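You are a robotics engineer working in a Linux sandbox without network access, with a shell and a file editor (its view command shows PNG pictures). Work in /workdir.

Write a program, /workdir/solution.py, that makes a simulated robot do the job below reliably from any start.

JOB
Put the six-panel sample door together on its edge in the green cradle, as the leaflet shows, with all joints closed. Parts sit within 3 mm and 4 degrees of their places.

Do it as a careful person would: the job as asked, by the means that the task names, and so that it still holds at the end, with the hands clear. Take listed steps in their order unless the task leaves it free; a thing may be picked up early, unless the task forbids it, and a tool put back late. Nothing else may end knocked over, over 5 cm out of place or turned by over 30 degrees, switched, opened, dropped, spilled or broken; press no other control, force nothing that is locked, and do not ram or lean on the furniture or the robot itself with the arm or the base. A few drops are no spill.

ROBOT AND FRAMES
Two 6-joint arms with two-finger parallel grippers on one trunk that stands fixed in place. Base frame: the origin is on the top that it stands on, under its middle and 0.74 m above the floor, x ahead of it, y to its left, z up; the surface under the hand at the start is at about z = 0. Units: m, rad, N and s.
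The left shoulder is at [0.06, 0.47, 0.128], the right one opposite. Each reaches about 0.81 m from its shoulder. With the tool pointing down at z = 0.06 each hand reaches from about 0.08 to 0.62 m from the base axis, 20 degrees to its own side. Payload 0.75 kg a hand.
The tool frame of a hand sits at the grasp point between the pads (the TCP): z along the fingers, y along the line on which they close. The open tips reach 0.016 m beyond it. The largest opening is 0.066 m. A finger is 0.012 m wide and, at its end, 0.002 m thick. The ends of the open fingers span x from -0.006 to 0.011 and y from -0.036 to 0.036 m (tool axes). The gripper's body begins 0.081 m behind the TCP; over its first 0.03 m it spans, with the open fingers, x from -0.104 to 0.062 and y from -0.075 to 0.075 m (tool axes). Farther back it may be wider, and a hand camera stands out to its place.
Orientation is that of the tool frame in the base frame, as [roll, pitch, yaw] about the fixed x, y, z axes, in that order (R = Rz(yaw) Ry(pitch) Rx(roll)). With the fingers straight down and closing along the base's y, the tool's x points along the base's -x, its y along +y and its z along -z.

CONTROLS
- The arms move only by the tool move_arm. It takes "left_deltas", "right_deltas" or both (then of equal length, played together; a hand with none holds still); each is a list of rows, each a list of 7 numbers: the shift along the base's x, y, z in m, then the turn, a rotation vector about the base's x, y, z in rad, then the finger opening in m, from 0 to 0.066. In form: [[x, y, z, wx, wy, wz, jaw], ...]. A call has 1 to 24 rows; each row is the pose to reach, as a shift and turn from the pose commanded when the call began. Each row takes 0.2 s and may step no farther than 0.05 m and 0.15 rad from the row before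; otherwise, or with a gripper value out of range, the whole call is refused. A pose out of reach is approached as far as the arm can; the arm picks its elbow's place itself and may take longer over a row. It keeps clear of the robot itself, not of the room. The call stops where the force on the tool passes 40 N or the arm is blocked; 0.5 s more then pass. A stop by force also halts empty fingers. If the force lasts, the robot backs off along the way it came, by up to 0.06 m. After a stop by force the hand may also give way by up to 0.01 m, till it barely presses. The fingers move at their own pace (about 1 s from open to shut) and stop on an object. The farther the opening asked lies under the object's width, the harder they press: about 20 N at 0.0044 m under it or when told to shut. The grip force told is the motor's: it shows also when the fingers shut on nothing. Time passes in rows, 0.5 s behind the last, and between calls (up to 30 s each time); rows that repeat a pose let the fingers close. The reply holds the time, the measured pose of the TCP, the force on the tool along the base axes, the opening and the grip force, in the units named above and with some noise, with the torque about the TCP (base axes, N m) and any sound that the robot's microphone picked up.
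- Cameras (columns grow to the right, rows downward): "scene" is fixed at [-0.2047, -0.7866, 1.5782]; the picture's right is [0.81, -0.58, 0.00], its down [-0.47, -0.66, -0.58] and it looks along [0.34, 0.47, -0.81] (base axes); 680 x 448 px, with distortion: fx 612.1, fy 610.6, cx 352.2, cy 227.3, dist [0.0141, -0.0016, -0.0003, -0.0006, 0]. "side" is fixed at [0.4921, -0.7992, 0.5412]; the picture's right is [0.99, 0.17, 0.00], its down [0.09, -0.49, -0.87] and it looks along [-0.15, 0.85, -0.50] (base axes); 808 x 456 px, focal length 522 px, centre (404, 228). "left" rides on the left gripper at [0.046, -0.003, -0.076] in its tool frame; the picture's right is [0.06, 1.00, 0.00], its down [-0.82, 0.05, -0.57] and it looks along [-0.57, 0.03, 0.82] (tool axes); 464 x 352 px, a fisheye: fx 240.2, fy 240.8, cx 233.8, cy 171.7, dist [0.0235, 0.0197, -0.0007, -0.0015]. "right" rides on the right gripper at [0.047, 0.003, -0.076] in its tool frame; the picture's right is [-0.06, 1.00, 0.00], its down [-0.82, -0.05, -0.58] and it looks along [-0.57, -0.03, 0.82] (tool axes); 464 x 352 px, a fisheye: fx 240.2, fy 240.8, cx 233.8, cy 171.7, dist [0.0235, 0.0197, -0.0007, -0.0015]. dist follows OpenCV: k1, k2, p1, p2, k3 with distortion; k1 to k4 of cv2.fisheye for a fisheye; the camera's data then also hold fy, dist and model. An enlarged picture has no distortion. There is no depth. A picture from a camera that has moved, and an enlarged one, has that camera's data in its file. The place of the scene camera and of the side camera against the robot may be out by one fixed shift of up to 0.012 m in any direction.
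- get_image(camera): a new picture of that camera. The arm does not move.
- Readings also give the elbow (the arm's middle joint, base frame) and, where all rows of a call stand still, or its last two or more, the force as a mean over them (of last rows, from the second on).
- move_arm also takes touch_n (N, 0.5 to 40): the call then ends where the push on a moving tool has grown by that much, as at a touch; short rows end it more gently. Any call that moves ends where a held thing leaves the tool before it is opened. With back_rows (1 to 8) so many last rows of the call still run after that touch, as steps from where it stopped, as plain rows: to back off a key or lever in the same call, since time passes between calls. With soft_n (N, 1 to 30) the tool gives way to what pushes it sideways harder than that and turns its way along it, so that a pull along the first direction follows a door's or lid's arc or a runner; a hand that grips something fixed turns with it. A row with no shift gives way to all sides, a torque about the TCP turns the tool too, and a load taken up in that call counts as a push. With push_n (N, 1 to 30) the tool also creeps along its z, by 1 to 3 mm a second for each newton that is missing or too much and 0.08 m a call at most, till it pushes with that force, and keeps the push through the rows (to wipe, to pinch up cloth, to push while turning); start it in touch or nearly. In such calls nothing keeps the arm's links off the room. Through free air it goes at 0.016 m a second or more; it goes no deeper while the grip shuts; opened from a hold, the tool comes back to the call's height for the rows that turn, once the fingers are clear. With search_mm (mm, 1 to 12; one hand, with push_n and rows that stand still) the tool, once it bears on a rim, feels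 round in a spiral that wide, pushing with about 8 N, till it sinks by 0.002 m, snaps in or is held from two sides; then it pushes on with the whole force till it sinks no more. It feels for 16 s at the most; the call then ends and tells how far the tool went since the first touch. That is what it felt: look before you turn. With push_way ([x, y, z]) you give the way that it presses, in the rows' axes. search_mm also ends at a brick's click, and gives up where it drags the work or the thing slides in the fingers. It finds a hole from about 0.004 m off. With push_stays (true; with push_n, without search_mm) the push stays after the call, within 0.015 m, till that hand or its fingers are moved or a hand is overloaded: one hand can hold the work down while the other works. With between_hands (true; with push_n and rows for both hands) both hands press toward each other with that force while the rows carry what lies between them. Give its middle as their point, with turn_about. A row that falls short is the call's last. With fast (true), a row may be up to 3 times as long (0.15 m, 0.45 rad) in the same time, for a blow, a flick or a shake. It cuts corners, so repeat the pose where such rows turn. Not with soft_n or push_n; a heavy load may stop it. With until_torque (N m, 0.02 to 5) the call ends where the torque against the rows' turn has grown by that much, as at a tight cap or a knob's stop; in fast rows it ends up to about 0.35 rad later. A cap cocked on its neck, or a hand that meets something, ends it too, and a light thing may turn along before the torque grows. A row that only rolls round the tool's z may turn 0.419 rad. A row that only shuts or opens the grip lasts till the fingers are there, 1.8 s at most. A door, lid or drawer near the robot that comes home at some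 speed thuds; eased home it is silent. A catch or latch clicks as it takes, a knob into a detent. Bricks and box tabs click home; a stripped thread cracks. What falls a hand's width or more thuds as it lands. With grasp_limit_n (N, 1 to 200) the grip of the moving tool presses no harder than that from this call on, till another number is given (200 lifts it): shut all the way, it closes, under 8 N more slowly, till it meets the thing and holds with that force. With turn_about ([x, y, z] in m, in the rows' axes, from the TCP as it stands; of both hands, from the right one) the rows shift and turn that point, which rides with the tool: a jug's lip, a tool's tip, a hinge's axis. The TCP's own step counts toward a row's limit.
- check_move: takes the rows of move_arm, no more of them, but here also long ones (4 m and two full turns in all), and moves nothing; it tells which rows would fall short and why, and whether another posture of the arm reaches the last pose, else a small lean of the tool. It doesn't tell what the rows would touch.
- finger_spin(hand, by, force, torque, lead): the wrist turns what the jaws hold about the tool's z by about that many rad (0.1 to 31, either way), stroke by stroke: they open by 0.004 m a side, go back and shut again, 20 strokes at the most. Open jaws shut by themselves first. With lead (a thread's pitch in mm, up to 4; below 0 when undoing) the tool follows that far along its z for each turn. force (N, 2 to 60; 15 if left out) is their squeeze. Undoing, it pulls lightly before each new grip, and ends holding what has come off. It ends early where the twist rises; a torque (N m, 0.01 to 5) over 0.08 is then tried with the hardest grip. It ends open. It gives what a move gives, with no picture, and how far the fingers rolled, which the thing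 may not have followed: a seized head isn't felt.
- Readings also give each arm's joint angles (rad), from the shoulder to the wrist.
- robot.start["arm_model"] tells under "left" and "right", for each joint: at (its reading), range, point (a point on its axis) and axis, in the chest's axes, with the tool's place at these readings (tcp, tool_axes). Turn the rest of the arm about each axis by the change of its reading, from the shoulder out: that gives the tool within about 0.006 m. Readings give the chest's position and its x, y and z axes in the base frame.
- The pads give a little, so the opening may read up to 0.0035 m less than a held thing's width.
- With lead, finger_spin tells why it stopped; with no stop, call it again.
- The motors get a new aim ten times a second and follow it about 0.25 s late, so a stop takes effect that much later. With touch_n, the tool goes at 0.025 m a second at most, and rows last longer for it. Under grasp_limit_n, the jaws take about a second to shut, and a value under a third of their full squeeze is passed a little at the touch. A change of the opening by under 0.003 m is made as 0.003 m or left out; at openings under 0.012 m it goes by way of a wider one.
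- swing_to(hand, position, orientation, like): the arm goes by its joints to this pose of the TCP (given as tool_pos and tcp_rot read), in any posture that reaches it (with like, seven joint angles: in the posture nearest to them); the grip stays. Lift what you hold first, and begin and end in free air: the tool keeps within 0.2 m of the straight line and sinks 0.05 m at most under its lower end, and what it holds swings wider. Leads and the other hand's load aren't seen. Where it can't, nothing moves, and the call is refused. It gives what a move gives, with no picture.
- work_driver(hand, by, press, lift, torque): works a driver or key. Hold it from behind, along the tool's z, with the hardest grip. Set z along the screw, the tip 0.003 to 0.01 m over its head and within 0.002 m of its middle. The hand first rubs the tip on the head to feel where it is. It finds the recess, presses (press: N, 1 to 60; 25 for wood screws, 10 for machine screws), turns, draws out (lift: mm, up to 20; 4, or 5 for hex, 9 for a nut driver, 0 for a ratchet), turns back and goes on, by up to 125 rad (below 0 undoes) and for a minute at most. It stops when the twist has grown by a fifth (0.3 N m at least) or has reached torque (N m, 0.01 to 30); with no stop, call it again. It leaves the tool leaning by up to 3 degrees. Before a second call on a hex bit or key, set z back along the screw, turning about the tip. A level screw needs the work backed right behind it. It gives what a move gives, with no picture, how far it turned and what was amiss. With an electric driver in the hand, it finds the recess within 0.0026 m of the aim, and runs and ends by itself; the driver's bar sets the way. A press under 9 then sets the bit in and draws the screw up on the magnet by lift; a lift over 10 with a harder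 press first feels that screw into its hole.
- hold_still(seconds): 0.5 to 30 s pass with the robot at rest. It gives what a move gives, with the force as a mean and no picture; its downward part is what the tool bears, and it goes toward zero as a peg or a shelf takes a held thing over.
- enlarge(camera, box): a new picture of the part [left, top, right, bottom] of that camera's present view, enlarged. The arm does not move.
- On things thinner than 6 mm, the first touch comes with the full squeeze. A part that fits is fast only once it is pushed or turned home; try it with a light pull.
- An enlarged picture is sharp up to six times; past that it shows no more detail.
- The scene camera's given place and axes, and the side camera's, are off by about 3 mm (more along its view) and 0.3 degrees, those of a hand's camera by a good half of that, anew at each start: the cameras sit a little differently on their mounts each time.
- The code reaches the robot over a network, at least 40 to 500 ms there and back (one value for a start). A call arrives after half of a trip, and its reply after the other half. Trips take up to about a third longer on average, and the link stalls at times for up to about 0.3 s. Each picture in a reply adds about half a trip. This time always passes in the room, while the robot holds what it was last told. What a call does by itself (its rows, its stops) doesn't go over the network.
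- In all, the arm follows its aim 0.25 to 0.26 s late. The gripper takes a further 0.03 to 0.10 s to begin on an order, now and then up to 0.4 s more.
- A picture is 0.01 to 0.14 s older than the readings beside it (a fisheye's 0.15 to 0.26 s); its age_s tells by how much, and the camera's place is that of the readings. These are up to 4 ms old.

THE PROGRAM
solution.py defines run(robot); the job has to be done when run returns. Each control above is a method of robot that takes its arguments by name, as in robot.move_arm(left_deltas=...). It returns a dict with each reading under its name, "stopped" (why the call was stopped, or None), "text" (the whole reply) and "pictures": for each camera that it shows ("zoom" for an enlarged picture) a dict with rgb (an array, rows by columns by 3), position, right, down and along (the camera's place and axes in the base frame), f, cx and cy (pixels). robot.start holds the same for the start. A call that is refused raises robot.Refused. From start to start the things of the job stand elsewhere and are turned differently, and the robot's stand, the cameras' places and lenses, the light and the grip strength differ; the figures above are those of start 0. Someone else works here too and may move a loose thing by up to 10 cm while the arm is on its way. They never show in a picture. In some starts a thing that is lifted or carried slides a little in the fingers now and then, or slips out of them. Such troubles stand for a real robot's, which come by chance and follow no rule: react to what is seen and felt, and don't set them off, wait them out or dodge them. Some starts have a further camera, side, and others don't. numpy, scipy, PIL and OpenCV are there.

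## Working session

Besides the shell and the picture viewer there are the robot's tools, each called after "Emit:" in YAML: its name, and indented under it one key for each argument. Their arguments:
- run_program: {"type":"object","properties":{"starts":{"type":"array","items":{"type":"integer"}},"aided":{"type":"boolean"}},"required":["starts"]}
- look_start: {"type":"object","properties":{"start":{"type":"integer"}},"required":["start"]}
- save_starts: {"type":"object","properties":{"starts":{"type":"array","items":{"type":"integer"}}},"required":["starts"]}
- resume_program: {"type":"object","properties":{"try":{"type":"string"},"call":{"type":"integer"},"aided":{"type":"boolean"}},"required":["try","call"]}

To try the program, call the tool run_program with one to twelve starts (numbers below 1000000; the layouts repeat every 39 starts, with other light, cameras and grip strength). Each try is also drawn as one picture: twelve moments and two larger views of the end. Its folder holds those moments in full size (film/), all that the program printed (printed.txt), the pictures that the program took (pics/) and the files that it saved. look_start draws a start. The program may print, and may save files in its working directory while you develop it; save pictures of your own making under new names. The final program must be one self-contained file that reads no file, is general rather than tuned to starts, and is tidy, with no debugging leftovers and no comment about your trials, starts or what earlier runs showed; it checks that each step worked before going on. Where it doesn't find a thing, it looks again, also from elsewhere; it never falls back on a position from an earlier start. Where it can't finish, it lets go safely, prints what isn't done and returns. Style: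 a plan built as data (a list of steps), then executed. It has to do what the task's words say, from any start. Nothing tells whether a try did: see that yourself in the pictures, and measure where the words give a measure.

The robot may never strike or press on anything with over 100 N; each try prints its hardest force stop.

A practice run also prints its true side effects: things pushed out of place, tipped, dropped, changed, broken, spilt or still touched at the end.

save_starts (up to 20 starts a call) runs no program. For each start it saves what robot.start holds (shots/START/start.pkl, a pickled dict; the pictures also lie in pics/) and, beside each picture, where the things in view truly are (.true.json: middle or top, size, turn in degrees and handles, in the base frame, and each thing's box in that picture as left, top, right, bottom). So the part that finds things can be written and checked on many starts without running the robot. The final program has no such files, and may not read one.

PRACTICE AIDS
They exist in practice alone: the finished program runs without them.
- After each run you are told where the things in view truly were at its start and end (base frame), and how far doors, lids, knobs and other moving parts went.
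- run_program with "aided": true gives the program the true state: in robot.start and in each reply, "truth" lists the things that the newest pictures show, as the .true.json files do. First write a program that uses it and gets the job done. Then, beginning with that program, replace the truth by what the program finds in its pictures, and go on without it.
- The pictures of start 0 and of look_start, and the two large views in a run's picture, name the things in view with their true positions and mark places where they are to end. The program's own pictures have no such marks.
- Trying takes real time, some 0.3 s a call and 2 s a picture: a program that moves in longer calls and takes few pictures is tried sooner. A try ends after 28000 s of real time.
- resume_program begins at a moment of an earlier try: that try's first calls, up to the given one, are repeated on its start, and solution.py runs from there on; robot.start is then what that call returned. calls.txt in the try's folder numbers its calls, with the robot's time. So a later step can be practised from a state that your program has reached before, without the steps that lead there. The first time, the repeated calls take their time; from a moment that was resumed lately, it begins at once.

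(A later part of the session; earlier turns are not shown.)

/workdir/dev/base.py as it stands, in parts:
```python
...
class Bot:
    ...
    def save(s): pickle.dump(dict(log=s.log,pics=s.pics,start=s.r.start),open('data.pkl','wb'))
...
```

```bash
cd /workdir; cat src/85_steps.py src/90_bench.py src/91_find.py src/92_take.py src/93_fit.py src/95_job.py
```

```text
# ---------------------------------------------------------------- the leaflet's steps

@dataclass
class Gate:
    """Where a part may catch on its way down into the door."""
    height: float           # above its place
    axis: int               # of the door, along which it has to be in line
    play: float


@dataclass
class Step:
    name: str
    kind: str
    place: np.ndarray       # in the cradle's axes
    gates: list             # from the top down
    mates: tuple            # the steps whose parts guide it in


def leaflet_steps():
    along, through = 0, 1
    steps = []

    def add(name, kind, x, z, gates, mates=(), turned=np.eye(4)):
        gates = [Gate(height * MM, axis, play * MM) for height, axis, play in gates]
        steps.append(Step(name, kind, pose([x * MM, 0, z * MM]) @ turned, gates, tuple(mates)))

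    rails = {"left end rail": -END_RAIL_X, "left middle rail": -MIDDLE_RAIL_X,
             "right middle rail": MIDDLE_RAIL_X, "right end rail": END_RAIL_X}
    bays = list(zip(("left", "middle", "right"), (-BAY_X, 0, BAY_X), itertools.pairwise(rails)))
    tenon = [(20, through, 2.0), (13, along, 1.4)]
    end_tenon = [(20, along, 2.2)] + tenon

    add("bottom stile", "stile", 0, 28, [(21, through, 2.8), (18, along, 3.0)])
    for name, x in rails.items():
        kind = name.split(maxsplit=1)[1]
        add(name, kind, x, 107, end_tenon if kind == "end rail" else tenon, ["bottom stile"], spin(EZ, 180 * (x > 0)))
    for bay, x, mates in bays:
        add(f"lower {bay} panel", "large panel" if x else "small panel", x, 69.5,
            [(152.5, along, 3.0), (132.5, through, 1.8)], mates)
    for bay, x, mates in bays:
        add(f"{bay} muntin", "long muntin" if x else "short muntin", x, 107,
            [(88, along, 3.5), (75, along, 0.7), (68.3, through, 2.0)], mates)
    for bay, x, mates in bays:
        add(f"upper {bay} panel", "large panel" if x else "small panel", x, 144.5,
            [(77.5, along, 3.0), (57.5, through, 1.8)], mates)
    add("top stile", "stile", 0, 186, end_tenon, rails, spin(EX, 180))
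    return steps


PLAN = leaflet_steps()


# ---------------------------------------------------------------- getting about and looking

UNSEEN = Boxes.around([block((100, 800), 600, (0, 80)), block((460, 800), 400, (0, 130)),
                       block((520, 800), 400, (0, 270))])       # kept clear of until the table has been seen
DOWNWARD = np.diag([-1.0, 1.0, -1.0])


class Bench:
    """Both arms, the belief, and the parts that are in the door so far."""

    def __init__(self, robot):
        self.belief = Belief(robot.start)
        self.arms = {hand: Arm(robot, self.belief, hand) for hand in HANDS}
        self.placed = {}
        self.unseen = [UNSEEN]

    @property
    def door(self):
        return next(thing for thing in self.belief.things if thing.kind == "cradle")

    def goal(self, step):
        """A step's place, shifted as far as the parts that guide it in stand off theirs."""
        goal = self.door.frame @ step.place
        shifts = [np.zeros(3)] * (not step.mates)
        for mate in (self.placed[name] for name in step.mates):
            meant = self.door.frame @ mate.place
            joint = carry(inverse(meant), goal[:3, 3] + step.gates[-1].height * EZ)
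            joint = np.clip(joint, mate.shape.low, mate.shape.high)
            shifts.append(carry(mate.frame, joint) - carry(meant, joint))
        return shifted(goal, np.mean(shifts, axis=0) * [1, 1, 0])

    def planner(self, step, part):
        return Planner(self.belief, part, self.goal(step), np.array([gate.height for gate in step.gates]))

    def space(self, hand, **options):
        return Space(self.belief, hand, also=self.unseen, **options)

    def nearer_hand(self, point):
        return min(HANDS, key=lambda hand: np.linalg.norm(self.belief.chain[hand].shoulder - point))

    def go(self, hand, angles):
        arm = self.arms[hand]
        corners = np.vstack([arm.angles, self.space(hand).route(angles)])
        stopped = arm.follow(np.vstack([np.linspace(a, b, 12)[1:] for a, b in itertools.pairwise(corners)]))
        if stopped:
            raise Trouble(f"the {hand} arm was stopped on its way: {stopped}")

    def go_to(self, hand, tool):
        self.go(hand, self.belief.solve(hand, tool)[0])

    def park(self, hand):
        """Takes a hand out of the other's way."""
        side = 1 if hand == "left" else -1
        tools = [pose([x, side * y, z], DOWNWARD) for x in (0.36, 0.42) for y in (0.33, 0.39) for z in (0.2, 0.25)]
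        angles, strain = self.belief.solve(hand, np.array(tools))
        best = angles[np.argmin(strain - 200 * self.space(hand, other_arm=False).present(angles))]
        if np.abs(best - self.arms[hand].angles).max() > 0.3:
            self.go(hand, best)

    def withdraw(self, hand):
        """Draws an open hand straight away from what is near it: back, upward or in between."""
        arm, space = self.arms[hand], self.space(hand)

        def merit(goal):
            path = arm.line(goal)
            clearance = space.present(path)
            strain = self.belief.solve(hand, goal)[1]
            return clearance.min() * 10 + clearance[-1] - min(strain, 50) * MM

        ways = unit(np.array([-arm.tool[:3, 2] * back + EZ * (1 - back) for back in (0, 0.4, 0.6, 1)]))
        arm.slide(max((shifted(arm.tool, way * far) for way in ways for far in (0.03, 0.065, 0.11)), key=merit), 0.5,
                  free=False)

    def face(self, hand, points, way, space=None, **options):
        """Brings a hand's camera to see some points. Tells whether it could."""
        for angles in (space or self.space(hand)).viewpoints(points, way, **options)[:3]:
            try:
                self.go(hand, angles)
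                return True
            except NoWay:
                continue
        return False

    def face_door(self, hand, points, slant=0.25, space=None):
        """Brings a hand's camera before the door, looking at a slant toward the other arm's side."""
        way = self.door.frame[:3, 1] + [0, -slant * np.sign(self.belief.chain[hand].shoulder[1]), -0.45]
        return any(self.face(hand, points, way, space, within=within, far=(0.18, far))
                   for within, far in ((13, 0.32), (25, 0.38), (40, 0.45)))

    def look(self, hand, points=None):
        """Takes in a new picture. A held part that it does not show where expected may have slid in the fingers."""
        picture = self.arms[hand].picture(points)
        support = self.belief.see(picture)
        slid = [thing for thing, share in support.items() if thing.holder and share < 0.55]
        for thing in slid:
            self.belief.loosen_grip(thing, 5, 8)
        return self.belief.see(picture) if slid else support

    def look_at(self, hand, part):
        if self.look(hand).get(part, 1) < 0.45:
            raise Lost(part)

    def near_piece(self, part, hand, below=0.0):
        """Corners around a part, or around a stile's end on this hand's side, and so far below it."""
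        frame, corners = self.belief.frame(part), part.shape.corners.copy()
        if part.kind == "stile":
            side = np.sign(frame[1, 0] * self.belief.chain[hand].shoulder[1])
            corners[:, 0] = side * (0.145 + 0.055 * np.sign(corners[:, 0]))
        points = carry(frame, corners)
        return np.vstack([points, np.maximum(points - below * EZ, [-9, -9, 0.015])])


# ---------------------------------------------------------------- looking for things

# Points of the table and the ways to look at them.
SURVEY = {"left": [((0.40, 0.05), (0.5, -0.6)), ((0.36, 0.10), (-0.25, -0.25)), ((0.17, 0.2), (-0.35, -0.3)),
                   ((0.32, 0.36), (-0.3, 0.35)), ((0.30, 0.45), (0.1, 0.5)), ((0.55, 0.45), (0.6, 0.3)),
                   ((0.53, 0.17), (0.6, 0)), ((0.35, 0.3), (0, -0.6))],
          "right": [((0.40, 0), (0.5, 0.6)), ((0.33, -0.08), (-0.3, 0.25)), ((0.27, -0.33), (-0.3, -0.1)),
                    ((0.5, -0.3), (0.6, -0.1)), ((0.53, -0.1), (0.5, 0.1)), ((0.4, -0.28), (0, 0.6))]}


def take_views(bench, hand, sights):
    views = []
    bench.park(other(hand))
    for point, way in sights:
        if bench.face(hand, np.array([[*point, 0]]), [*way, -1], within=8, far=(0.28, 0.36)):
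            views.append(View(bench.belief, bench.arms[hand].picture()))
    return views


def examine(bench, search, any_way_up):
    """Takes a closer look at wood that nothing accounts for. Tells what is lacking after that."""
    for spot in search.spots()[:len(search.lacking(STOCK)) + 2] if search.lacking(STOCK) else []:
        hand = bench.nearer_hand(np.r_[spot, 0])
        away = 0.25 * unit(spot - bench.belief.chain[hand].shoulder[:2])
        search.views += take_views(bench, hand, [(spot, away + side * away[::-1] * [1, -1]) for side in (1, -1)])
    search.review()
    search.families(RESTING, any_way_up)
    return search.lacking(STOCK)


def survey(bench):
    """Looks the table over until everything is found."""
    for attempt in range(3):
        aside = bench.belief.random.normal(0, 0.03 * attempt, 2)
        views = [view for hand in HANDS
                 for view in take_views(bench, hand, [(point + aside, way) for point, way in SURVEY[hand]])]
        search = Search(bench.belief, views)
        search.large_things()
        if not bench.placed and not search.lacking(["cradle"]):
            search.walls()
        lacking = examine(bench, search, any_way_up=bool(attempt or bench.placed))
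        if not lacking:
            bench.unseen = []
            return
    raise Trouble("not found: " + ", ".join(lacking))


def relocate(bench, part):
    """Forgets a part that is not where it was and looks for it, at first near there."""
    belief, near = bench.belief, bench.belief.frame(part)[:3, 3]
    hand = part.holder or bench.nearer_hand(near)
    belief.remove(part)
    bench.unseen = [Boxes.around([block(130, 130, (0, 80))]).at(pose(near * [1, 1, 0]))]
    bench.arms[hand].set_jaw(WIDE)
    views = take_views(bench, hand, [(near[:2], way) for way in ((0.35, 0), (-0.2, 0.3), (-0.2, -0.3))])
    search = Search(belief, views)
    search.review()
    if examine(bench, search, any_way_up=True):
        survey(bench)
    bench.unseen = []


def stripes(bench, part, axis, side):
    """The greatest step in brightness across one side of a part; None if that side cannot be seen."""
    hand, length = bench.nearer_hand(part.frame[:3, 3]), np.eye(3)[2 - axis]
    middle = side * part.shape.high[axis] * np.eye(3)[axis]
    if part.kind == "stile":        # between its mortises
        middle += BAY_X * MM * EX * np.sign(part.frame[1, 0] * bench.belief.chain[hand].shoulder[1])
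    patch = middle + (np.linspace(-25, 25, 25)[:, None, None] * length + np.linspace(-7, 7, 15)[:, None] * EY) * MM
    points = carry(part.frame, patch).reshape(-1, 3)
    bench.park(other(hand))
    if not bench.face(hand, points[::31], unit(-side * part.frame[:3, axis] - EZ), within=12, far=(0.15, 0.22)):
        return None
    bench.look_at(hand, part)
    picture = bench.arms[hand].picture(points)
    local = carry(inverse(bench.belief.camera(hand)) @ part.frame, patch)
    profile = np.log(picture.colours(picture.project(local)).mean((0, 2)))
    steps = profile[2:] - profile[:-2]
    return np.abs(steps - np.median(steps)).max()


def find_groove(bench, part):
    """Makes sure on which side a part that has one groove has it."""
    axis, unclear = (2 if part.kind == "stile" else 0), 0.11
    here = stripes(bench, part, axis, 1) or unclear
    if here < 2 * unclear:
        there = stripes(bench, part, axis, -1) or unclear
        if there == here:
            raise Trouble(f"the groove of a {part.kind} cannot be seen")
        if there > here:
            bench.belief.turn_over(part, spin(EY, 180))
    part.groove_seen = True


# ---------------------------------------------------------------- taking parts

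def choose_part(bench, step):
    """The part for a step that is easiest to fit, and how to take it."""
    best, chosen = Choice(np.inf), None
    for part in bench.belief.things:
        if part.kind == step.kind and part.place is None:
            planner = bench.planner(step, part)
            for hand in HANDS:
                choice = planner.choose(hand, planner.picks(hand), best)
                if choice is not best:
                    best, chosen = choice, part
    if chosen is None:
        raise Trouble(f"no {step.kind} lies so that it can be taken and fitted")
    return chosen, best


def grasp(bench, hand, part, grip):
    """Closes in on a part by sight and shuts the jaws on it."""
    arm, belief = bench.arms[hand], bench.belief

    def target(back):
        return drawn_back(belief.frame(part) @ grip.frame, back)

    arm.set_jaw(WIDE)
    bench.go_to(hand, target(BACK + 0.02))
    belief.loosen_thing(part, spread((1.5, 1.5, 0.1), (0.1, 0.1, 1)))
    bench.look_at(hand, part)
    arm.set_jaw(grip.width + JAW_ROOM)
    try:
        arm.slide(target(0.028), 0.6)
        bench.look_at(hand, part)
        arm.settle(target(0.024), spread(2, 1.5), pose(PAD))
        arm.slide(target(0), 0.3, free=False)
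        bench.look_at(hand, part)
        if np.linalg.norm(gap(target(0), arm.tool)[:3]) > 6 * MM:
            raise Lost(part)
        arm.settle(target(0), spread(1.5, 1.5), pose(PAD), tries=2)
        arm.set_jaw(0)
        if abs(arm.opening - grip.width) > 3.5 * MM:
            raise Lost(part)
    except Lost:
        arm.set_jaw(grip.width + JAW_ROOM)
        arm.slide(drawn_back(arm.tool, BACK + 0.02), free=False)
        raise
    belief.note_grasp(part, hand)


def let_go(bench, hand):
    arm = bench.arms[hand]
    arm.set_jaw(arm.opening + JAW_ROOM)
    bench.withdraw(hand)


def check_held(bench, part):
    """Sees whether a part is still in the fingers, and how far it has slid there."""
    hand, belief = part.holder, bench.belief
    if bench.arms[hand].opening < 3 * MM:
        raise Lost(part)
    belief.loosen_grip(part, 1, 2)
    bench.look(hand)


def pick(bench, part, choice):
    arm = bench.arms[choice.hand]
    bench.park(other(choice.hand))
    grasp(bench, choice.hand, part, choice.grip)
    if arm.slide(shifted(arm.tool, BACK * EZ), free=False):
        raise Lost(part)
    check_held(bench, part)


def hand_over(bench, part, choice):
    giver, taker = part.holder, other(part.holder)
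    bench.park(taker)
    bench.go_to(giver, choice.meeting @ inverse(part.frame))
    check_held(bench, part)
    grasp(bench, taker, part, choice.next_grip)
    let_go(bench, giver)
    check_held(bench, part)
    bench.park(giver)


def bring_to_hand(bench, step, part):
    """Hands a part over until it is held so that it can be fitted."""
    for _ in range(4):
        choice = bench.planner(step, part).choose(part.holder, present_grip(part), Choice(np.inf), AS_HELD)
        if choice.hand is None:
            break
        if choice.meeting is None:
            return
        hand_over(bench, part, choice)
    raise Trouble(f"the {step.name} is not held so that it can be fitted")


# ---------------------------------------------------------------- fitting parts

# How far a part that is down in its place may lie off it.
SEATED = {"stile": spread((0.3, 0.3, 0.25), (0.6, 0.06, 0.1)), "rail": spread((0.5, 0.8, 0.3), (0.7, 0.3, 1)),
          "muntin": spread((0.6, 0.8, 0.4), (2, 0.4, 0.6)), "panel": spread((1, 0.8, 0.8), (1, 0.6, 0.6))}


class Aim:
    """Learns from hits and misses by how much the pictures mislead along the door's x and y."""
    ERRORS = np.linspace(-4, 4, 41) * MM

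    def __init__(self):
        odds = np.exp(-0.5 * (self.ERRORS / (0.9 * MM)) ** 2) + 0.02
        self.odds = np.outer(odds, odds)

    def chances(self, gates, axis, offsets, blur):
        """For each error along an axis, the chance of passing some gates with these seen offsets."""
        play = min((gate.play for gate in gates if gate.axis == axis), default=1.0)
        return ndtr((play - np.abs(offsets[:, None] - self.ERRORS)) / blur)

    def best(self, gates):
        x, y = (self.chances(gates, axis, self.ERRORS, 0.7 * MM) for axis in (0, 1))
        chances = x @ self.odds @ y.T
        return self.ERRORS[list(np.unravel_index(chances.argmax(), chances.shape))]

    def note(self, gates, offsets, passed):
        chances = np.outer(*(self.chances(gates, axis, offsets[:, axis], 0.5 * MM).min(0) for axis in (0, 1)))
        self.odds *= chances + 0.01 if passed else 1 - 0.85 * chances


class Fitting:
    """Lowers a held part into the door while the other hand's camera watches."""
    ABOVE = 0.03

    def __init__(self, bench, step, part):
        self.bench, self.belief, self.step, self.part = bench, bench.belief, step, part
        self.hand, self.watcher, self.arm = part.holder, other(part.holder), bench.arms[part.holder]
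        self.turned = bench.planner(step, part).best_fits(self.hand, present_grip(part), AS_HELD)[1][0]
        self.axes = bench.door.frame[:3, :3]
        self.aim = Aim()

    def tool_at(self, rise, aside=(0, 0)):
        goal = shifted(self.bench.goal(self.step), self.axes @ [*aside, rise])
        return goal @ self.turned @ inverse(self.part.frame)

    def offsets(self):
        """How far both lower corners of the part are from their goals, in the door's axes."""
        goal = self.bench.goal(self.step)
        corners = goal[:3, 3] + [[-1, 0, -1], [1, 0, -1]] * self.part.shape.high @ self.axes.T
        return (carry(self.belief.frame(self.part) @ inverse(goal @ self.turned), corners) - corners) @ self.axes

    def lowest(self):
        """How far down the hand can go with the part as it sits in the fingers now."""
        grip = present_grip(self.part)
        planner = self.bench.planner(self.step, self.part)
        return planner.fits(self.hand, self.turned @ grip.frame, grip.width, AS_HELD)[1][0]

    def observe(self):
        self.bench.look(self.watcher, self.bench.near_piece(self.part, self.watcher, 0.02))
        self.bench.look(self.hand)

    def press_to(self, rise, aside, pace):
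        """Moves the part where it may touch the door. Gives the offsets that it has if it has not slipped."""
        self.arm.slide(self.tool_at(rise, aside), pace, free=False)
        offsets = self.offsets()
        self.belief.loosen_grip(self.part, 0.7, 2.5)
        for thing in self.bench.placed.values():
            if family(thing.kind) == "rail":
                foot = shifted(self.bench.door.frame @ thing.place, -SHOULDER * MM * EZ)
                self.belief.loosen_thing(thing, spread((0.15, 0.1, 0.05), (0.3, 0.3, 0.1)), foot)
        self.observe()
        return offsets

    def approach(self):
        bench, top = self.bench, self.step.gates[0].height
        bench.park(self.watcher)
        bench.go_to(self.hand, self.tool_at(top + self.ABOVE))
        check_held(bench, self.part)
        postures = self.belief.solve(self.hand, np.array([self.tool_at(rise) for rise in (top, min(self.lowest(), top))]))[0]
        later = self.belief.copy()
        later.angles[self.hand] = postures[0]
        space = Space(later, self.watcher)
        space.avoid(self.hand, np.vstack([self.arm.angles, postures]))
        head_on = abs(self.belief.camera(self.hand)[:3, 2] @ self.axes[:, 1]) > 0.6
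        points = bench.near_piece(self.part, self.watcher) - self.ABOVE * EZ
        points[:, 2] = points[:, 2].min() + np.where(points[:, 2] > points[:, 2].mean(), 0.02, -0.005)
        bench.face_door(self.watcher, points, 1.1 if head_on else 0.25, space)
        self.belief.loosen_grip(self.part, 1.5, 2)
        self.observe()
        self.arm.slide(self.tool_at(top + 0.01))
        self.observe()

    def stroke(self, gates):
        """Lines the part up above some gates and lowers it past them."""
        top, half = gates[0].height + 0.004, self.part.shape.high
        tight = np.isin([0, 1], [gate.axis for gate in gates])
        aside = np.where(tight, self.aim.best(gates), self.offsets()[:, :2].mean(0))
        if self.offsets()[:, 2].min() < top - 0.003:
            self.press_to(top + 0.002, aside, 0.2)
        within = np.r_[np.where(tight, 0.9, 2)[::-1], 2, 1.1 / half[[0, 2, 0]]] * MM
        focus = inverse(self.tool_at(0)) @ pose(self.bench.goal(self.step)[:3, 3] - half[2] * EZ)
        self.arm.settle(self.tool_at(top, aside), np.minimum(within, 0.02), focus)
        offsets = self.press_to(gates[-1].height - 0.007, aside, 0.06)
        height = self.offsets()[:, 2].max()
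        self.aim.note([gate for gate in gates if gate.height > height + 0.0025], offsets, True)
        if caught := [gate for gate in gates if gate.height <= height + 0.0025]:
            self.aim.note([gate for gate in caught if gate.height > caught[0].height - 0.004], offsets, False)

    def thread(self):
        for _ in range(16):
            ahead = [gate for gate in self.step.gates if gate.height <= self.offsets()[:, 2].max() + 0.0025]
            if not ahead:
                return
            if self.lowest() == np.inf:
                break
            self.stroke([gate for gate in ahead if gate.height > ahead[0].height - 0.008])
        self.press_to(self.step.gates[0].height + self.ABOVE, (0, 0), 0.2)
        raise Trouble(f"the {self.step.name} does not go in")

    def run(self):
        self.approach()
        self.thread()
        self.press_to(min(self.lowest(), self.offsets()[:, 2].min()) or -0.004, self.offsets()[:, :2].mean(0), 0.15)
        self.belief.hand_to(self.part, None)
        self.part.place = self.step.place @ self.turned
        self.bench.placed[self.step.name] = self.part
        let_go(self.bench, self.hand)
        self.belief.put(self.part, self.bench.door, self.part.place, spread((0.7, 0.5, 1.5), (0.7, 1.2, 0.5)))
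        self.bench.park(self.hand)


def is_seated(bench, part, watcher):
    """Looks whether a part is down in its place; from other spots too, if a picture leaves doubt."""
    def height(hand):
        points = bench.near_piece(part, hand)
        if bench.look(hand, bench.near_piece(part, hand, 0.005)).get(part, 0) < 0.6:
            return np.inf
        meant = carry(bench.door.frame @ part.place @ inverse(part.frame), points)
        return np.abs(bench.near_piece(part, hand) - meant)[:, 2].max()

    for hand in [watcher, other(watcher)][:1 + (part.kind == "stile")]:
        for attempt in range(hand != watcher, 4):
            if attempt:
                bench.park(other(hand))
                bench.face_door(hand, bench.near_piece(part, hand, 0.005))
            if height(hand) < 2 * MM:
                break
        else:
            return False
    bench.belief.tie(part, bench.door, part.place, SEATED[family(part.kind)])
    return True


# ---------------------------------------------------------------- the job

def carry_out(bench, step):
    for _ in range(6):
        try:
            for part in bench.belief.things:
                if part.kind == step.kind in ALIKE and not part.groove_seen:
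                    find_groove(bench, part)
            part, choice = choose_part(bench, step)
            pick(bench, part, choice)
            bring_to_hand(bench, step, part)
            fitting = Fitting(bench, step, part)
            fitting.run()
            if not is_seated(bench, part, fitting.watcher):
                raise Trouble(f"the {step.name} is not down in its place")
            return
        except Lost as lost:
            relocate(bench, lost.part)
    raise Trouble(f"the {step.name} was lost again and again")
```

```bash
cd /workdir; ls runs | tail -8; ls runs/021_start13; ls shots | head -50 | tr '\n' ' '; cat dev/belief0.py dev/top.py dev/lv.sh dev/ov.py dev/sub.py dev/lib.py dev/base.py | head -220
```

```text
018_start13
018_start3
018_start8
019_start13
020_start13
021_start0
021_start13
021_start3
calls.txt
ck
film
film.png
log.txt
ov
pics
printed.txt
rec.pkl
see
solution.py
0 1 10 11 12 13 14 15 16 17 18 19 2 20 21 22 23 24 25 26 27 28 29 3 30 31 32 33 34 35 36 37 38 4 5 6 7 8 9 # free-camera fitting used to measure shapes and the arms' errors
import sys,time,pickle,json; sys.path.insert(0,'/workdir/dev'); import lib
lib.load(); from door import *
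import door
from PIL import Image
np.set_printoptions(linewidth=200,suppress=True,precision=2)
KIND={'door stile':'stile','large door panel':'large panel','small door panel':'small panel','panel rest':'rest','door leaflet':'leaflet'}
def true_bodies(start):
    out=[]
    for t in json.load(open('/workdir/dev/truth0.json'))[str(start%39)]:
        k=KIND.get(t['name'],t['name'])
        if k in('rest','leaflet'): continue
        T=pose(t['centre'])@spin(EZ,t['yaw'])
        if t['tilt']==90: T=T@spin(EX,-90)
        if 'panel' in k: T[2,3]=0.0423
        out.append([k,T])
    L=[T for k,T in out if k=='large panel']; S=[T for k,T in out if k=='small panel']
    for s in S:
        m=min(L,key=lambda T:np.linalg.norm(T[:3,3]-s[:3,3])); out.append(['rest',shifted(m,[0,0,-m[2,3]])])
    return out
def read_tool(st,h): return pose(st[h+'_tool_pos'],Rotation.from_euler('xyz',st[h+'_tcp_rot']).as_matrix())
def hand_bodies(tool,w):
    return [(FINGER,tool@pose([0,w/2,0])),(FINGER,tool@pose([0,-w/2,0],np.diag([1.,-1,1])))]
def draw(pic,edges,matched,shift=None,scale=1):
    im=np.clip(pic.rgb,0,255).astype(np.uint8); im=cv2.resize(im,None,fx=scale,fy=scale)
    for i in range(len(edges.pixel)):
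        p=edges.pixel[i]+(0 if shift is None else shift[i])*edges.across[i]; a=(p+0.5-edges.along[i]*2)*scale-0.5; b=(p+0.5+edges.along[i]*2)*scale-0.5
        col=((0,255,0) if edges.mixed[i] else (0,255,255)) if matched[i]>0.5 else ((255,0,0) if edges.mixed[i] else (255,0,255))
        cv2.line(im,tuple((a*16).astype(int).tolist()),tuple((b*16).astype(int).tolist()),col,1,cv2.LINE_AA,4)
    return im
def sheet(ims,cols,path='/tmp/m.png'):
    w=max(i.shape[1] for i in ims); h=max(i.shape[0] for i in ims); rows=(len(ims)+cols-1)//cols
    S=Image.new('RGB',(w*cols,h*rows))
    for k,m in enumerate(ims): S.paste(Image.fromarray(m),((k%cols)*w,(k//cols)*h))
    if S.width>2000: S=S.resize((2000,int(S.height*2000/S.width)),Image.LANCZOS)
    S.save(path)
rng=np.random.default_rng(0)
def fit_free(p,things,sig_cam,sig_thing,e0=np.zeros(6),wide=True):
    """camera error e (tool-origin, base axes) and planar thing errors"""
    pic=Picture(p['name'],p); h=p['name']; tool0=read_tool(p['st'],h); M=inverse(tool0)@pic.frame
    n=len(things); G=np.r_[sig_cam,np.tile(sig_thing,n)]; u=np.zeros(6+3*n)
    for rnd in range(3):
        x=G*u; tool=moved(tool0,e0+x[:6])
        bodies=[(SHAPES[k],moved(T,np.r_[x[6+3*i:8+3*i],0,0,0,x[8+3*i]])) for i,(k,T) in enumerate(things)]+hand_bodies(tool,p['st'][h+'_gripper_width'])
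        E=Edges(pic,tool@M,bodies,np.arange(n))
        if len(E.pixel)<3: return dict(e=e0,matched=np.zeros(0))
        J=np.zeros((len(E.pixel),len(u))); J[:,:6]=-E.rows@adjoint(pose(tool[:3,3]))
        for i in range(n):
            m=E.body==i; J[m,6+3*i:9+3*i]=(E.rows[m]@adjoint(pose(bodies[i][1][:3,3])))[:,[0,1,5]]
        B=J*G; off=-B@u; sd=np.linalg.norm(B,axis=1)
        if rnd==0 and wide:
            E.seek(np.clip(3*sd,5,110)); us=guess_widely(E,B,off,rng)
            rs=[settle(E,B,off,v,(4,3,2,1.5)) for v in us]; u=max(rs,key=lambda r:E.score(off+B@r[0],1.5*E.blur)-.5*r[0]@r[0])[0]
        else:
            E.seek(np.full(len(sd),10.)); u,info,matched=settle(E,B,off,u,(4,3,2,1.5,1.5))
    C=np.linalg.inv(info)*G*G[:,None]
    return dict(pic=pic,E=E,matched=matched,shift=off+B@u,e=e0+(G*u)[:6],x=G*u,C=C,J=J)
# one line a step: calls, hand-overs, strokes and troubles
import sys,re,glob
for d in sorted(glob.glob(f'/workdir/runs/{sys.argv[1]}')):
    out=[]; 
    for l in open(d+'/log.txt'):
        m=re.match(r' *(\d+) +[\d.]+ +(.*)',l)
        if not m: continue
        n,t=m.groups()
        if t.startswith('STEP'): out.append(f' |{t.split()[1]}@{n} ')
        elif t.startswith('pick'): out.append('P'+re.search('(left|right) w',t).group(1)[0])
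        elif t.startswith('hand_over'): out.append('H')
        elif t.startswith('stroke '): out.append('.')
        elif t.startswith('relocate'): out.append(f'<reloc@{n}>')
        elif t.startswith('survey'): out.append(f'<survey@{n}>')
        elif t.startswith('press_down'): out.append(f'<press@{n}>')
        elif t.startswith('!!'): out.append(f'<{"DROP" if "held thing" in t else t[3:50]}@{n}>')
        elif t.startswith('TROUBLE'): out.append(f'<T:{t.split()[2]}@{n}>')
        elif t.startswith('CAUGHT'): out.append(f'<{t[7:60]}@{n}>')
        elif t=='-> False': out.append(f'<unseated@{n}>')
    print(d.split('/')[-1],''.join(out),'end@'+n)
#!/bin/bash
# compact log view: lv.sh RUN FROM TO [pattern]
awk -v a=$2 -v b=$3 '$1+0>=a && $1+0<=b && $1 ~ /^[0-9]+$/' /workdir/runs/$1/log.txt | grep -E "${4:-.}" | grep -v 'CHECKPOINT' | sed -E 's/^ *([0-9]+) +[0-9.]+ /\1/; s/-0\.0/0/g; s/([ [-])0\.0/\10/g; s/([ [-])0\./\1./g; s/  +/ /g' | cut -c1-${W:-150}
import sys,glob; sys.path.insert(0,'/workdir/dev')
from PIL import Image
d=sys.argv[1]; ns=eval(sys.argv[2]); cols=int(sys.argv[3]) if len(sys.argv)>3 else 4; sz=int(sys.argv[4]) if len(sys.argv)>4 else 400
d=glob.glob(f'/workdir/runs/{d}')[-1]
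import os
ims=[Image.open(f).resize((sz,sz),Image.LANCZOS) for n in ns if os.path.exists(f:=f'{d}/ov/{n:04d}.jpg')]
S=Image.new('RGB',(sz*cols,sz*((len(ims)+cols-1)//cols)))
for k,m in enumerate(ims): S.paste(m,((k%cols)*sz,(k//cols)*sz))
S.save('/tmp/m.png')
def sub(p,*pairs):
    p='/workdir/'+p; s=open(p).read()
    for a,b in zip(pairs[::2],pairs[1::2]):
        assert s.count(a)>=1,(p,a); s=s.replace(a,b)
    open(p,'w').write(s)
import glob,os,sys,types
def source(upto='99'):
    return ''.join(open(f).read() for f in sorted(glob.glob('/workdir/src/*.py')) if os.path.basename(f)[:2]<=upto)
def load(path=None):
    m=types.ModuleType('door'); sys.modules['door']=m
    for f in sorted(glob.glob((path or '/workdir/src')+'/*.py')): exec(compile(open(f).read(),f,'exec'),m.__dict__)
    return m
import numpy as np, pickle, time
from scipy.spatial.transform import Rotation as Ro
def rot(v): return Ro.from_rotvec(v).as_matrix()
def rv(R): return Ro.from_matrix(R).as_rotvec()
def RX(a): return rot([np.radians(a),0,0])
def RY(a): return rot([0,np.radians(a),0])
def RZ(a): return rot([0,0,np.radians(a)])
def TT(R=np.eye(3),p=(0,0,0)):
    T=np.eye(4); T[:3,:3]=R; T[:3,3]=p; return T
inv=np.linalg.inv
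DOWN=np.diag([-1.,1,-1])
class Kin:
    def __init__(s,start,h):
        m=start['arm_model'][h]; k=[0,1,3,4,5,6]
        s.at=np.array(m['at'])[k]; s.rng=np.array(m['range'])[k]
        s.pt=np.array(m['point'])[k]+start['chest position']; s.ax=np.array(m['axis'])[k]; s.ax/=np.linalg.norm(s.ax,axis=1)[:,None]
        s.T0=TT(Ro.from_matrix(np.array(m['tool_axes']).T).as_matrix(),np.array(m['tcp'])+start['chest position'])
    def fk(s,q,jac=False):
        T=np.eye(4); A=[];P=[]
        for i in range(6):
            A.append(T[:3,:3]@s.ax[i]); P.append(T[:3,:3]@s.pt[i]+T[:3,3])
            R=rot(s.ax[i]*(q[i]-s.at[i])); T=T@TT(R,s.pt[i]-R@s.pt[i])
        T=T@s.T0
        if not jac: return T
        A=np.array(A);P=np.array(P)
        return T,np.vstack([np.cross(A,T[:3,3]-P).T,A.T]),A,P
    def ik(s,G,q,n=30):
        q=np.array(q,float)
        for _ in range(n):
            T,J,_,_=s.fk(q,True); e=np.r_[G[:3,3]-T[:3,3],rv(G[:3,:3]@T[:3,:3].T)]
            if np.abs(e).max()<1e-6: break
            d=np.linalg.solve(J.T@J+1e-5*np.eye(6),J.T@e); q+=d*min(1,0.4/np.abs(d).max())
        return q,np.abs(e).max()
def project(c,P):
    d=np.asarray(P,float)-c['position']; x,y,z=d@c['right'],d@c['down'],d@c['along']
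    if c.get('model')=='fisheye':
        r=np.hypot(x,y)+1e-12; th=np.arctan2(r,z); k=c['dist']; td=th*(1+k[0]*th**2+k[1]*th**4+k[2]*th**6+k[3]*th**8)
        u,v=x/r*td,y/r*td
    else:
        u,v=x/z,y/z
        if 'dist' in c:
            k1,k2,p1,p2,k3=c['dist']; r2=u*u+v*v; g=1+k1*r2+k2*r2**2+k3*r2**3
            u,v=u*g+2*p1*u*v+p2*(r2+2*u*u),v*g+p1*(r2+2*v*v)+2*p2*u*v
    return np.stack([c['cx']+c['f']*u,c['cy']+c.get('fy',c['f'])*v],-1)
class Bot:
    def __init__(s,robot):
        s.r=robot; s.st=dict(robot.start); s.kin={h:Kin(robot.start,h) for h in('left','right')}
        s.cmd={h:s.pose(h) for h in s.kin}; s.jaw={h:0.066 for h in s.kin}; s.log=[]; s.pics=[]
        s.cam0={k:{a:b for a,b in v.items() if a!='rgb'} for k,v in robot.start['pictures'].items()}
        s.mount={}
        for h in s.kin:
            c=s.cam0[h]; s.mount[h]=inv(s.pose(h))@TT(np.array([c['right'],c['down'],c['along']]).T,c['position'])
    def pose(s,h): return TT(Ro.from_euler('xyz',s.st[h+'_tcp_rot']).as_matrix(),s.st[h+'_tool_pos'])
    def q(s,h): return np.array(s.st[h+'_joint angles'])[[0,1,3,4,5,6]]
    def rows(s,h,Ts,jaw=None,**kw):
        if jaw is not None: s.jaw[h]=jaw
        C=s.cmd[h]; rows=[[*map(float,T[:3,3]-C[:3,3]),*map(float,rv(T[:3,:3]@C[:3,:3].T)),s.jaw[h]] for T in Ts]
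        r=s.r.move_arm(**{h+'_deltas':rows},**kw); s.st.update(r); s.cmd[h]=Ts[-1]
        if r['stopped']: print('STOP',r['stopped']); s.cmd[h]=s.pose(h)
        s.log.append((h,Ts,{k:v for k,v in r.items() if k not in('text','truth')})); return r
    def go(s,h,G,jaw=None,hold=0,step=0.04,**kw):
        C=s.cmd[h]; d=G[:3,3]-C[:3,3]; w=rv(G[:3,:3]@C[:3,:3].T)
        n=int(max(1,np.ceil(np.linalg.norm(d)/step),np.ceil(np.linalg.norm(w)/0.14)))
        Ts=[TT(rot(w*(i+1)/n)@C[:3,:3],C[:3,3]+d*(i+1)/n) for i in range(n)]+[G]*hold
        for i in range(0,len(Ts),24): r=s.rows(h,Ts[i:i+24],jaw,**kw)
        return r
    def still(s,t):
        r=s.r.hold_still(seconds=t); s.st.update(r); s.log.append((None,None,{k:v for k,v in r.items() if k not in('text','truth')})); return r
    def cam(s,name):
        c=dict(s.cam0[name])
        if name in s.mount:
            T=s.pose(name)@s.mount[name]; c.update(position=T[:3,3],right=T[:3,0],down=T[:3,1],along=T[:3,2])
        return c
    def shot(s,name,box=None,P=None,tag=''):
        if P is not None:
            uv=project(s.cam(name),P); H,W=s.r.start['pictures'][name]['rgb'].shape[:2]
            box=[max(0,uv[:,0].min()),max(0,uv[:,1].min()),min(W,uv[:,0].max()),min(H,uv[:,1].max())]
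        try:
            if box is None: r=s.r.get_image(camera=name); p=r['pictures'][name]
            else: r=s.r.enlarge(camera=name,box=[int(round(b)) for b in box]); p=r['pictures']['zoom']
        except s.r.Refused as e: print('refused',name,box,e); return None
        p=dict(p,name=name,tag=tag,box=box,st={k:v for k,v in s.st.items() if k not in('text','truth','pictures','arm_model')},truth=r.get('truth')); s.pics.append(p); return p
    def save(s): pickle.dump(dict(log=s.log,pics=s.pics,start=s.r.start),open('data.pkl','wb'))
def cube(c,h):
    h=np.broadcast_to(h,3); return np.array(c)+np.array([[i,j,k] for i in(-1,1) for j in(-1,1) for k in(-1,1)])*h
def lookat(b,h,P,dist,az,tilt):
    """tool turned az about z, leaning so that the view is tilt deg from the vertical"""
    R=RZ(az)@RY(-(tilt-35))@DOWN; M=b.mount[h]
    cam=np.array(P)-dist*(R@M[:3,2]); return TT(R,cam-R@M[:3,3])
def safe_go(b,h,G,up=0.16):
    C=b.cmd[h]; A=C.copy(); B=G.copy(); A[2,3]=max(A[2,3],up); B[2,3]=max(B[2,3],up)
    q=b.q(h)
    qq,e=b.kin[h].ik(G,q)
    if A[2,3]>C[2,3]: b.go(h,A)
    b.go(h,B); 
    if B[2,3]>G[2,3]: b.go(h,G)
    b.still(0.5)
    print('at',h,np.round((b.pose(h)-G)[:3,3]*1e3),np.round(np.degrees(rv(b.pose(h)[:3,:3]@G[:3,:3].T))))
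```

View /workdir/start0/pics/000_scene.png

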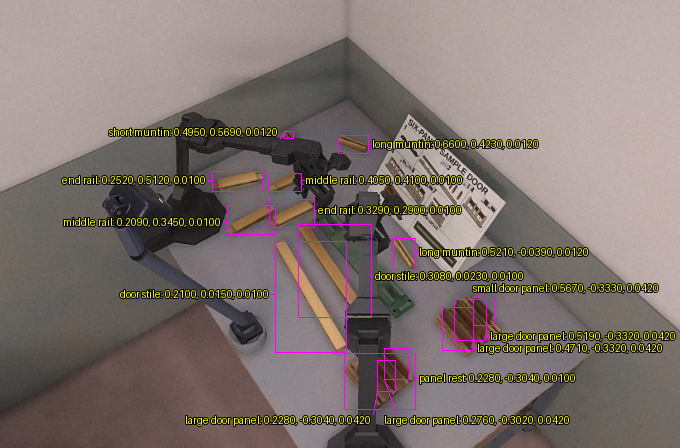

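```bash
cd /workdir; python dev/top.py '021*'; W=130 dev/lv.sh 021_start13 583 600; W=130 dev/lv.sh 021_start0 288 300;  W=130 dev/lv.sh 021_start3 708 718
```

```text
021_start0 <survey@0> |0@46 PlH. |1@121 Pl. |2@168 Pl. |3@202 Pl. |4@237 PlH. |5@288 Pr<T:grasp@292><T:pick@292><reloc@292><survey@299><T:survey@402><T:relocate@402> end@402
021_start13 <survey@0> |0@39 PlH.. |1@117 Pl. |2@163 Pl. |3@197 Pl. |4@231 PlH. |5@286 PrH.. |6@344 Pr..<right None ['heard: thud'] F [-2.6 -2.8 -0.3]@381> |7@386 Pr.. |8@426 Pl.. |9@467 Pl... |10@514 PlH... |11@583 Pr<T:grasp@587><T:pick@587><reloc@587><survey@594><T:survey@697><T:relocate@697> end@697
021_start3 <survey@0> |0@41 PlH. |1@119 Pl. |2@163 Pl. |3@198 Pl. |4@232 PlH............. |5@365 PrH.. |6@422 Pr.. |7@461 Pr.. |8@500 Pl... |9@547 Pl......... |10@650 PlH.. |11@708 Pr<T:grasp@720><T:pick@720><reloc@720><survey@727><T:survey@821><T:relocate@821> end@821
583 see l leafle:1 dT [.8 .5] off [.5 -2.6 -.3 0 -.7 -.5]
583 -> True
583STEP 11 upper left panel
583pick large panel cost 7.3 right w14 at [-18 0 5] z[00 00 -1.00] meet [273 49 191] next w14 at [18 0 -4] z[-.34 00 .94]
584 grasp right large panel
585 jaw r 66 -> 65.8 F .1
587 see r largep:4 dT [1.4 .3] 
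587 TROUBLE in grasp a large panel is not where it was
587 TROUBLE in pick a large panel is not where it was
587relocate large panel
588 jaw r 66 -> 65.8 F 0
594 examine
594 survey
288 see l dT [.1 .1] off [-.9 -.8 .4 .2 -.3 -.1]
288 -> True
288STEP 5 lower left panel
288pick large panel cost 11.2 right w14 at [-18 0 5] z[.34 00 -.94] meet [342 37 266] next w14 at [36 -0 -9] z[.34 00 .94]
289 grasp right large panel
290 jaw r 66 -> 65.9 F .1
292 see r largep:4 dT [1.3 .4] 
292 TROUBLE in grasp a large panel is not where it was
292 TROUBLE in pick a large panel is not where it was
292relocate large panel
293 jaw r 66 -> 65.9 F 0
299 examine
299 survey
708 see l dT [.7 .2] off [-.6 -2.7 .2 .6 .1 -.1]
708 -> True
708STEP 11 upper left panel
708pick large panel cost 2.8 right w14 at [0 0 9] z[.77 00 -.64]
709 grasp right large panel
710 jaw r 66 -> 66.0 F 0
712 see r leafle:5 largep:5 dT [1.1 .2] 
713 jaw r 26 -> 25.9 F .1
715 see r leafle:5 largep:5 dT [.4 .1] 
716 settle 1 .3 [1.4 -3.5 3.6 -.1 -.1 .3] -> [-.4 0 .2 -.2 .1 0]
717 push r lag [-.2 .1 -.3 .1 -.1 -.2] F [-1.2 0 0] 
718 see r largep:4 dT [.3 .1] 
```

```bash
cd /workdir; python -c "
from PIL import Image
ims=[Image.open(f).resize((600,600)) for f in ['runs/021_start13/ov/0587.jpg','runs/021_start0/ov/0292.jpg','runs/021_start3/ov/0718.jpg']]
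S=Image.new('RGB',(1800,600))
for k,m in enumerate(ims): S.paste(m,(k*600,0))
S.save('/tmp/m.png')"
```

```text
(no output)
```

View /tmp/m.png

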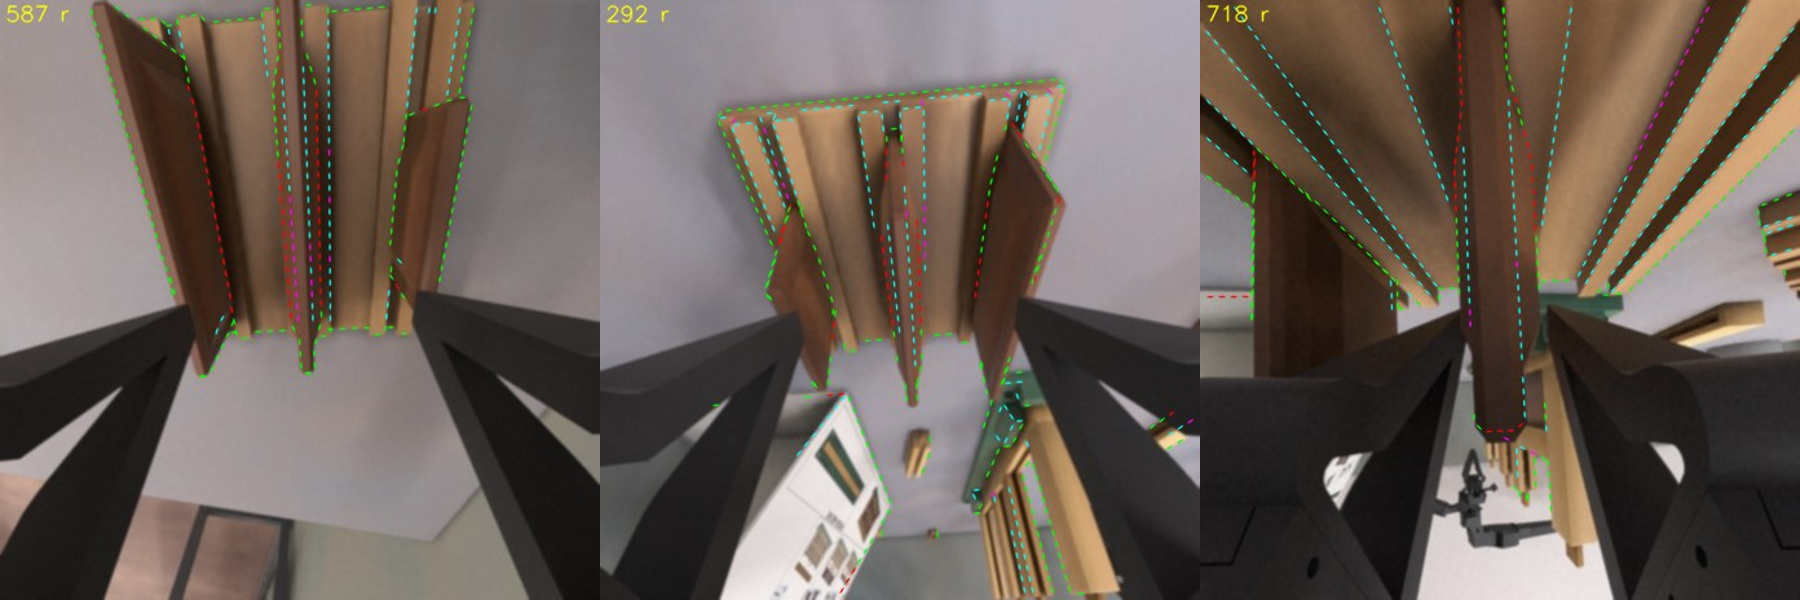

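```bash
cd /workdir; W=140 dev/lv.sh 021_start13 344 386 'pick|stroke|push|let_go|jaw|!!|->' | grep -v settle; W=140 dev/lv.sh 021_start3 422 461 'pick|stroked|push' ; ps aux | grep -c python
```

```text
344 -> True
344pick small panel cost 19.3 right w14 at [6 0 9] z[.64 00 -.77]
345 jaw r 66 -> 65.5 F 0
349 jaw r 26 -> 25.5 F 0
353 push r lag [.2 .3 .7 .3 .2 -.1] F [-1.0 -.3 -.4] 
355 jaw r 0 -> 12.8 F 33.0
356 push r lag [.1 .2 -2.1 .1 .2 .3] F [1.4 .3 -1.2] 
365stroke [152] aim [0 -4.0]
369push r lag [-.7 .2 -.7 .2 .2 .3] F [.2 .8 -.9] off [-.3 1.0 144.9 -.1 .2 .2]
371stroked [-.8 1.4 144.6 -.8 1.6 144.4]
371stroke [132] aim [-4.0 0]
375push r lag [.2 .4 .1 .4 .1 0] F [.9 -.5 -.2] off [-1.3 .2 125.7 0 .4 0]
377stroked [-.9 -.2 125.6 -.9 -.4 126.0]
378push r lag [-.8 -.7 -1.2 0 0 .2] F [-.9 -1.1 -1.2] off [-.4 -1.2 89.8 0 .1 .1]
380let_go right
381 !! right None ['heard: thud'] F [-2.6 -2.8 -.3]
381 jaw r 25 -> 24.9 F .1
382 push r lag [.3 2.4 2.4 .4 0 .2] F [1.2 .8 .3] off [2.1 .2 92.4 .2 -.7 .2]
386 -> True
386pick large panel cost 7.4 right w14 at [-18 0 5] z[-.34 00 -.94]
422pick small panel cost 16.7 right w14 at [-6 0 9] z[-.50 00 -.87]
431 push r lag [0 .1 0 -.3 -.2 0] F [.2 -.4 -.1] 
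434 push r lag [-.4 -.6 -.6 -.2 0 -.2] F [-.6 -.5 -1.6] 
447push r lag [1.1 1.0 .1 .1 -.1 .1] F [.4 1.3 .1] off [-1.2 -.4 145.6 .1 .1 .1]
449stroked [-1.1 -.6 145.5 -1.1 -.6 145.5]
452push r lag [.7 1.1 1.0 .2 -.1 -.2] F [-.5 1.0 -1.1] off [-2.4 .7 126.5 .1 .2 -.2]
454stroked [-1.4 -.1 127.1 -1.4 -.2 126.6]
455push r lag [.4 .4 1.9 .2 -.1 .1] F [.5 .5 -.3] off [-2.2 0 80.9 .1 .1 .1]
459 push r lag [-.3 .9 -.1 .2 0 .1] F [-1.5 -.6 -.3] off [.9 .5 83.2 -.1 -3.8 .5]
461pick large panel cost 4.1 right w14 at [0 0 4] z[-.17 00 -.98]
2
```

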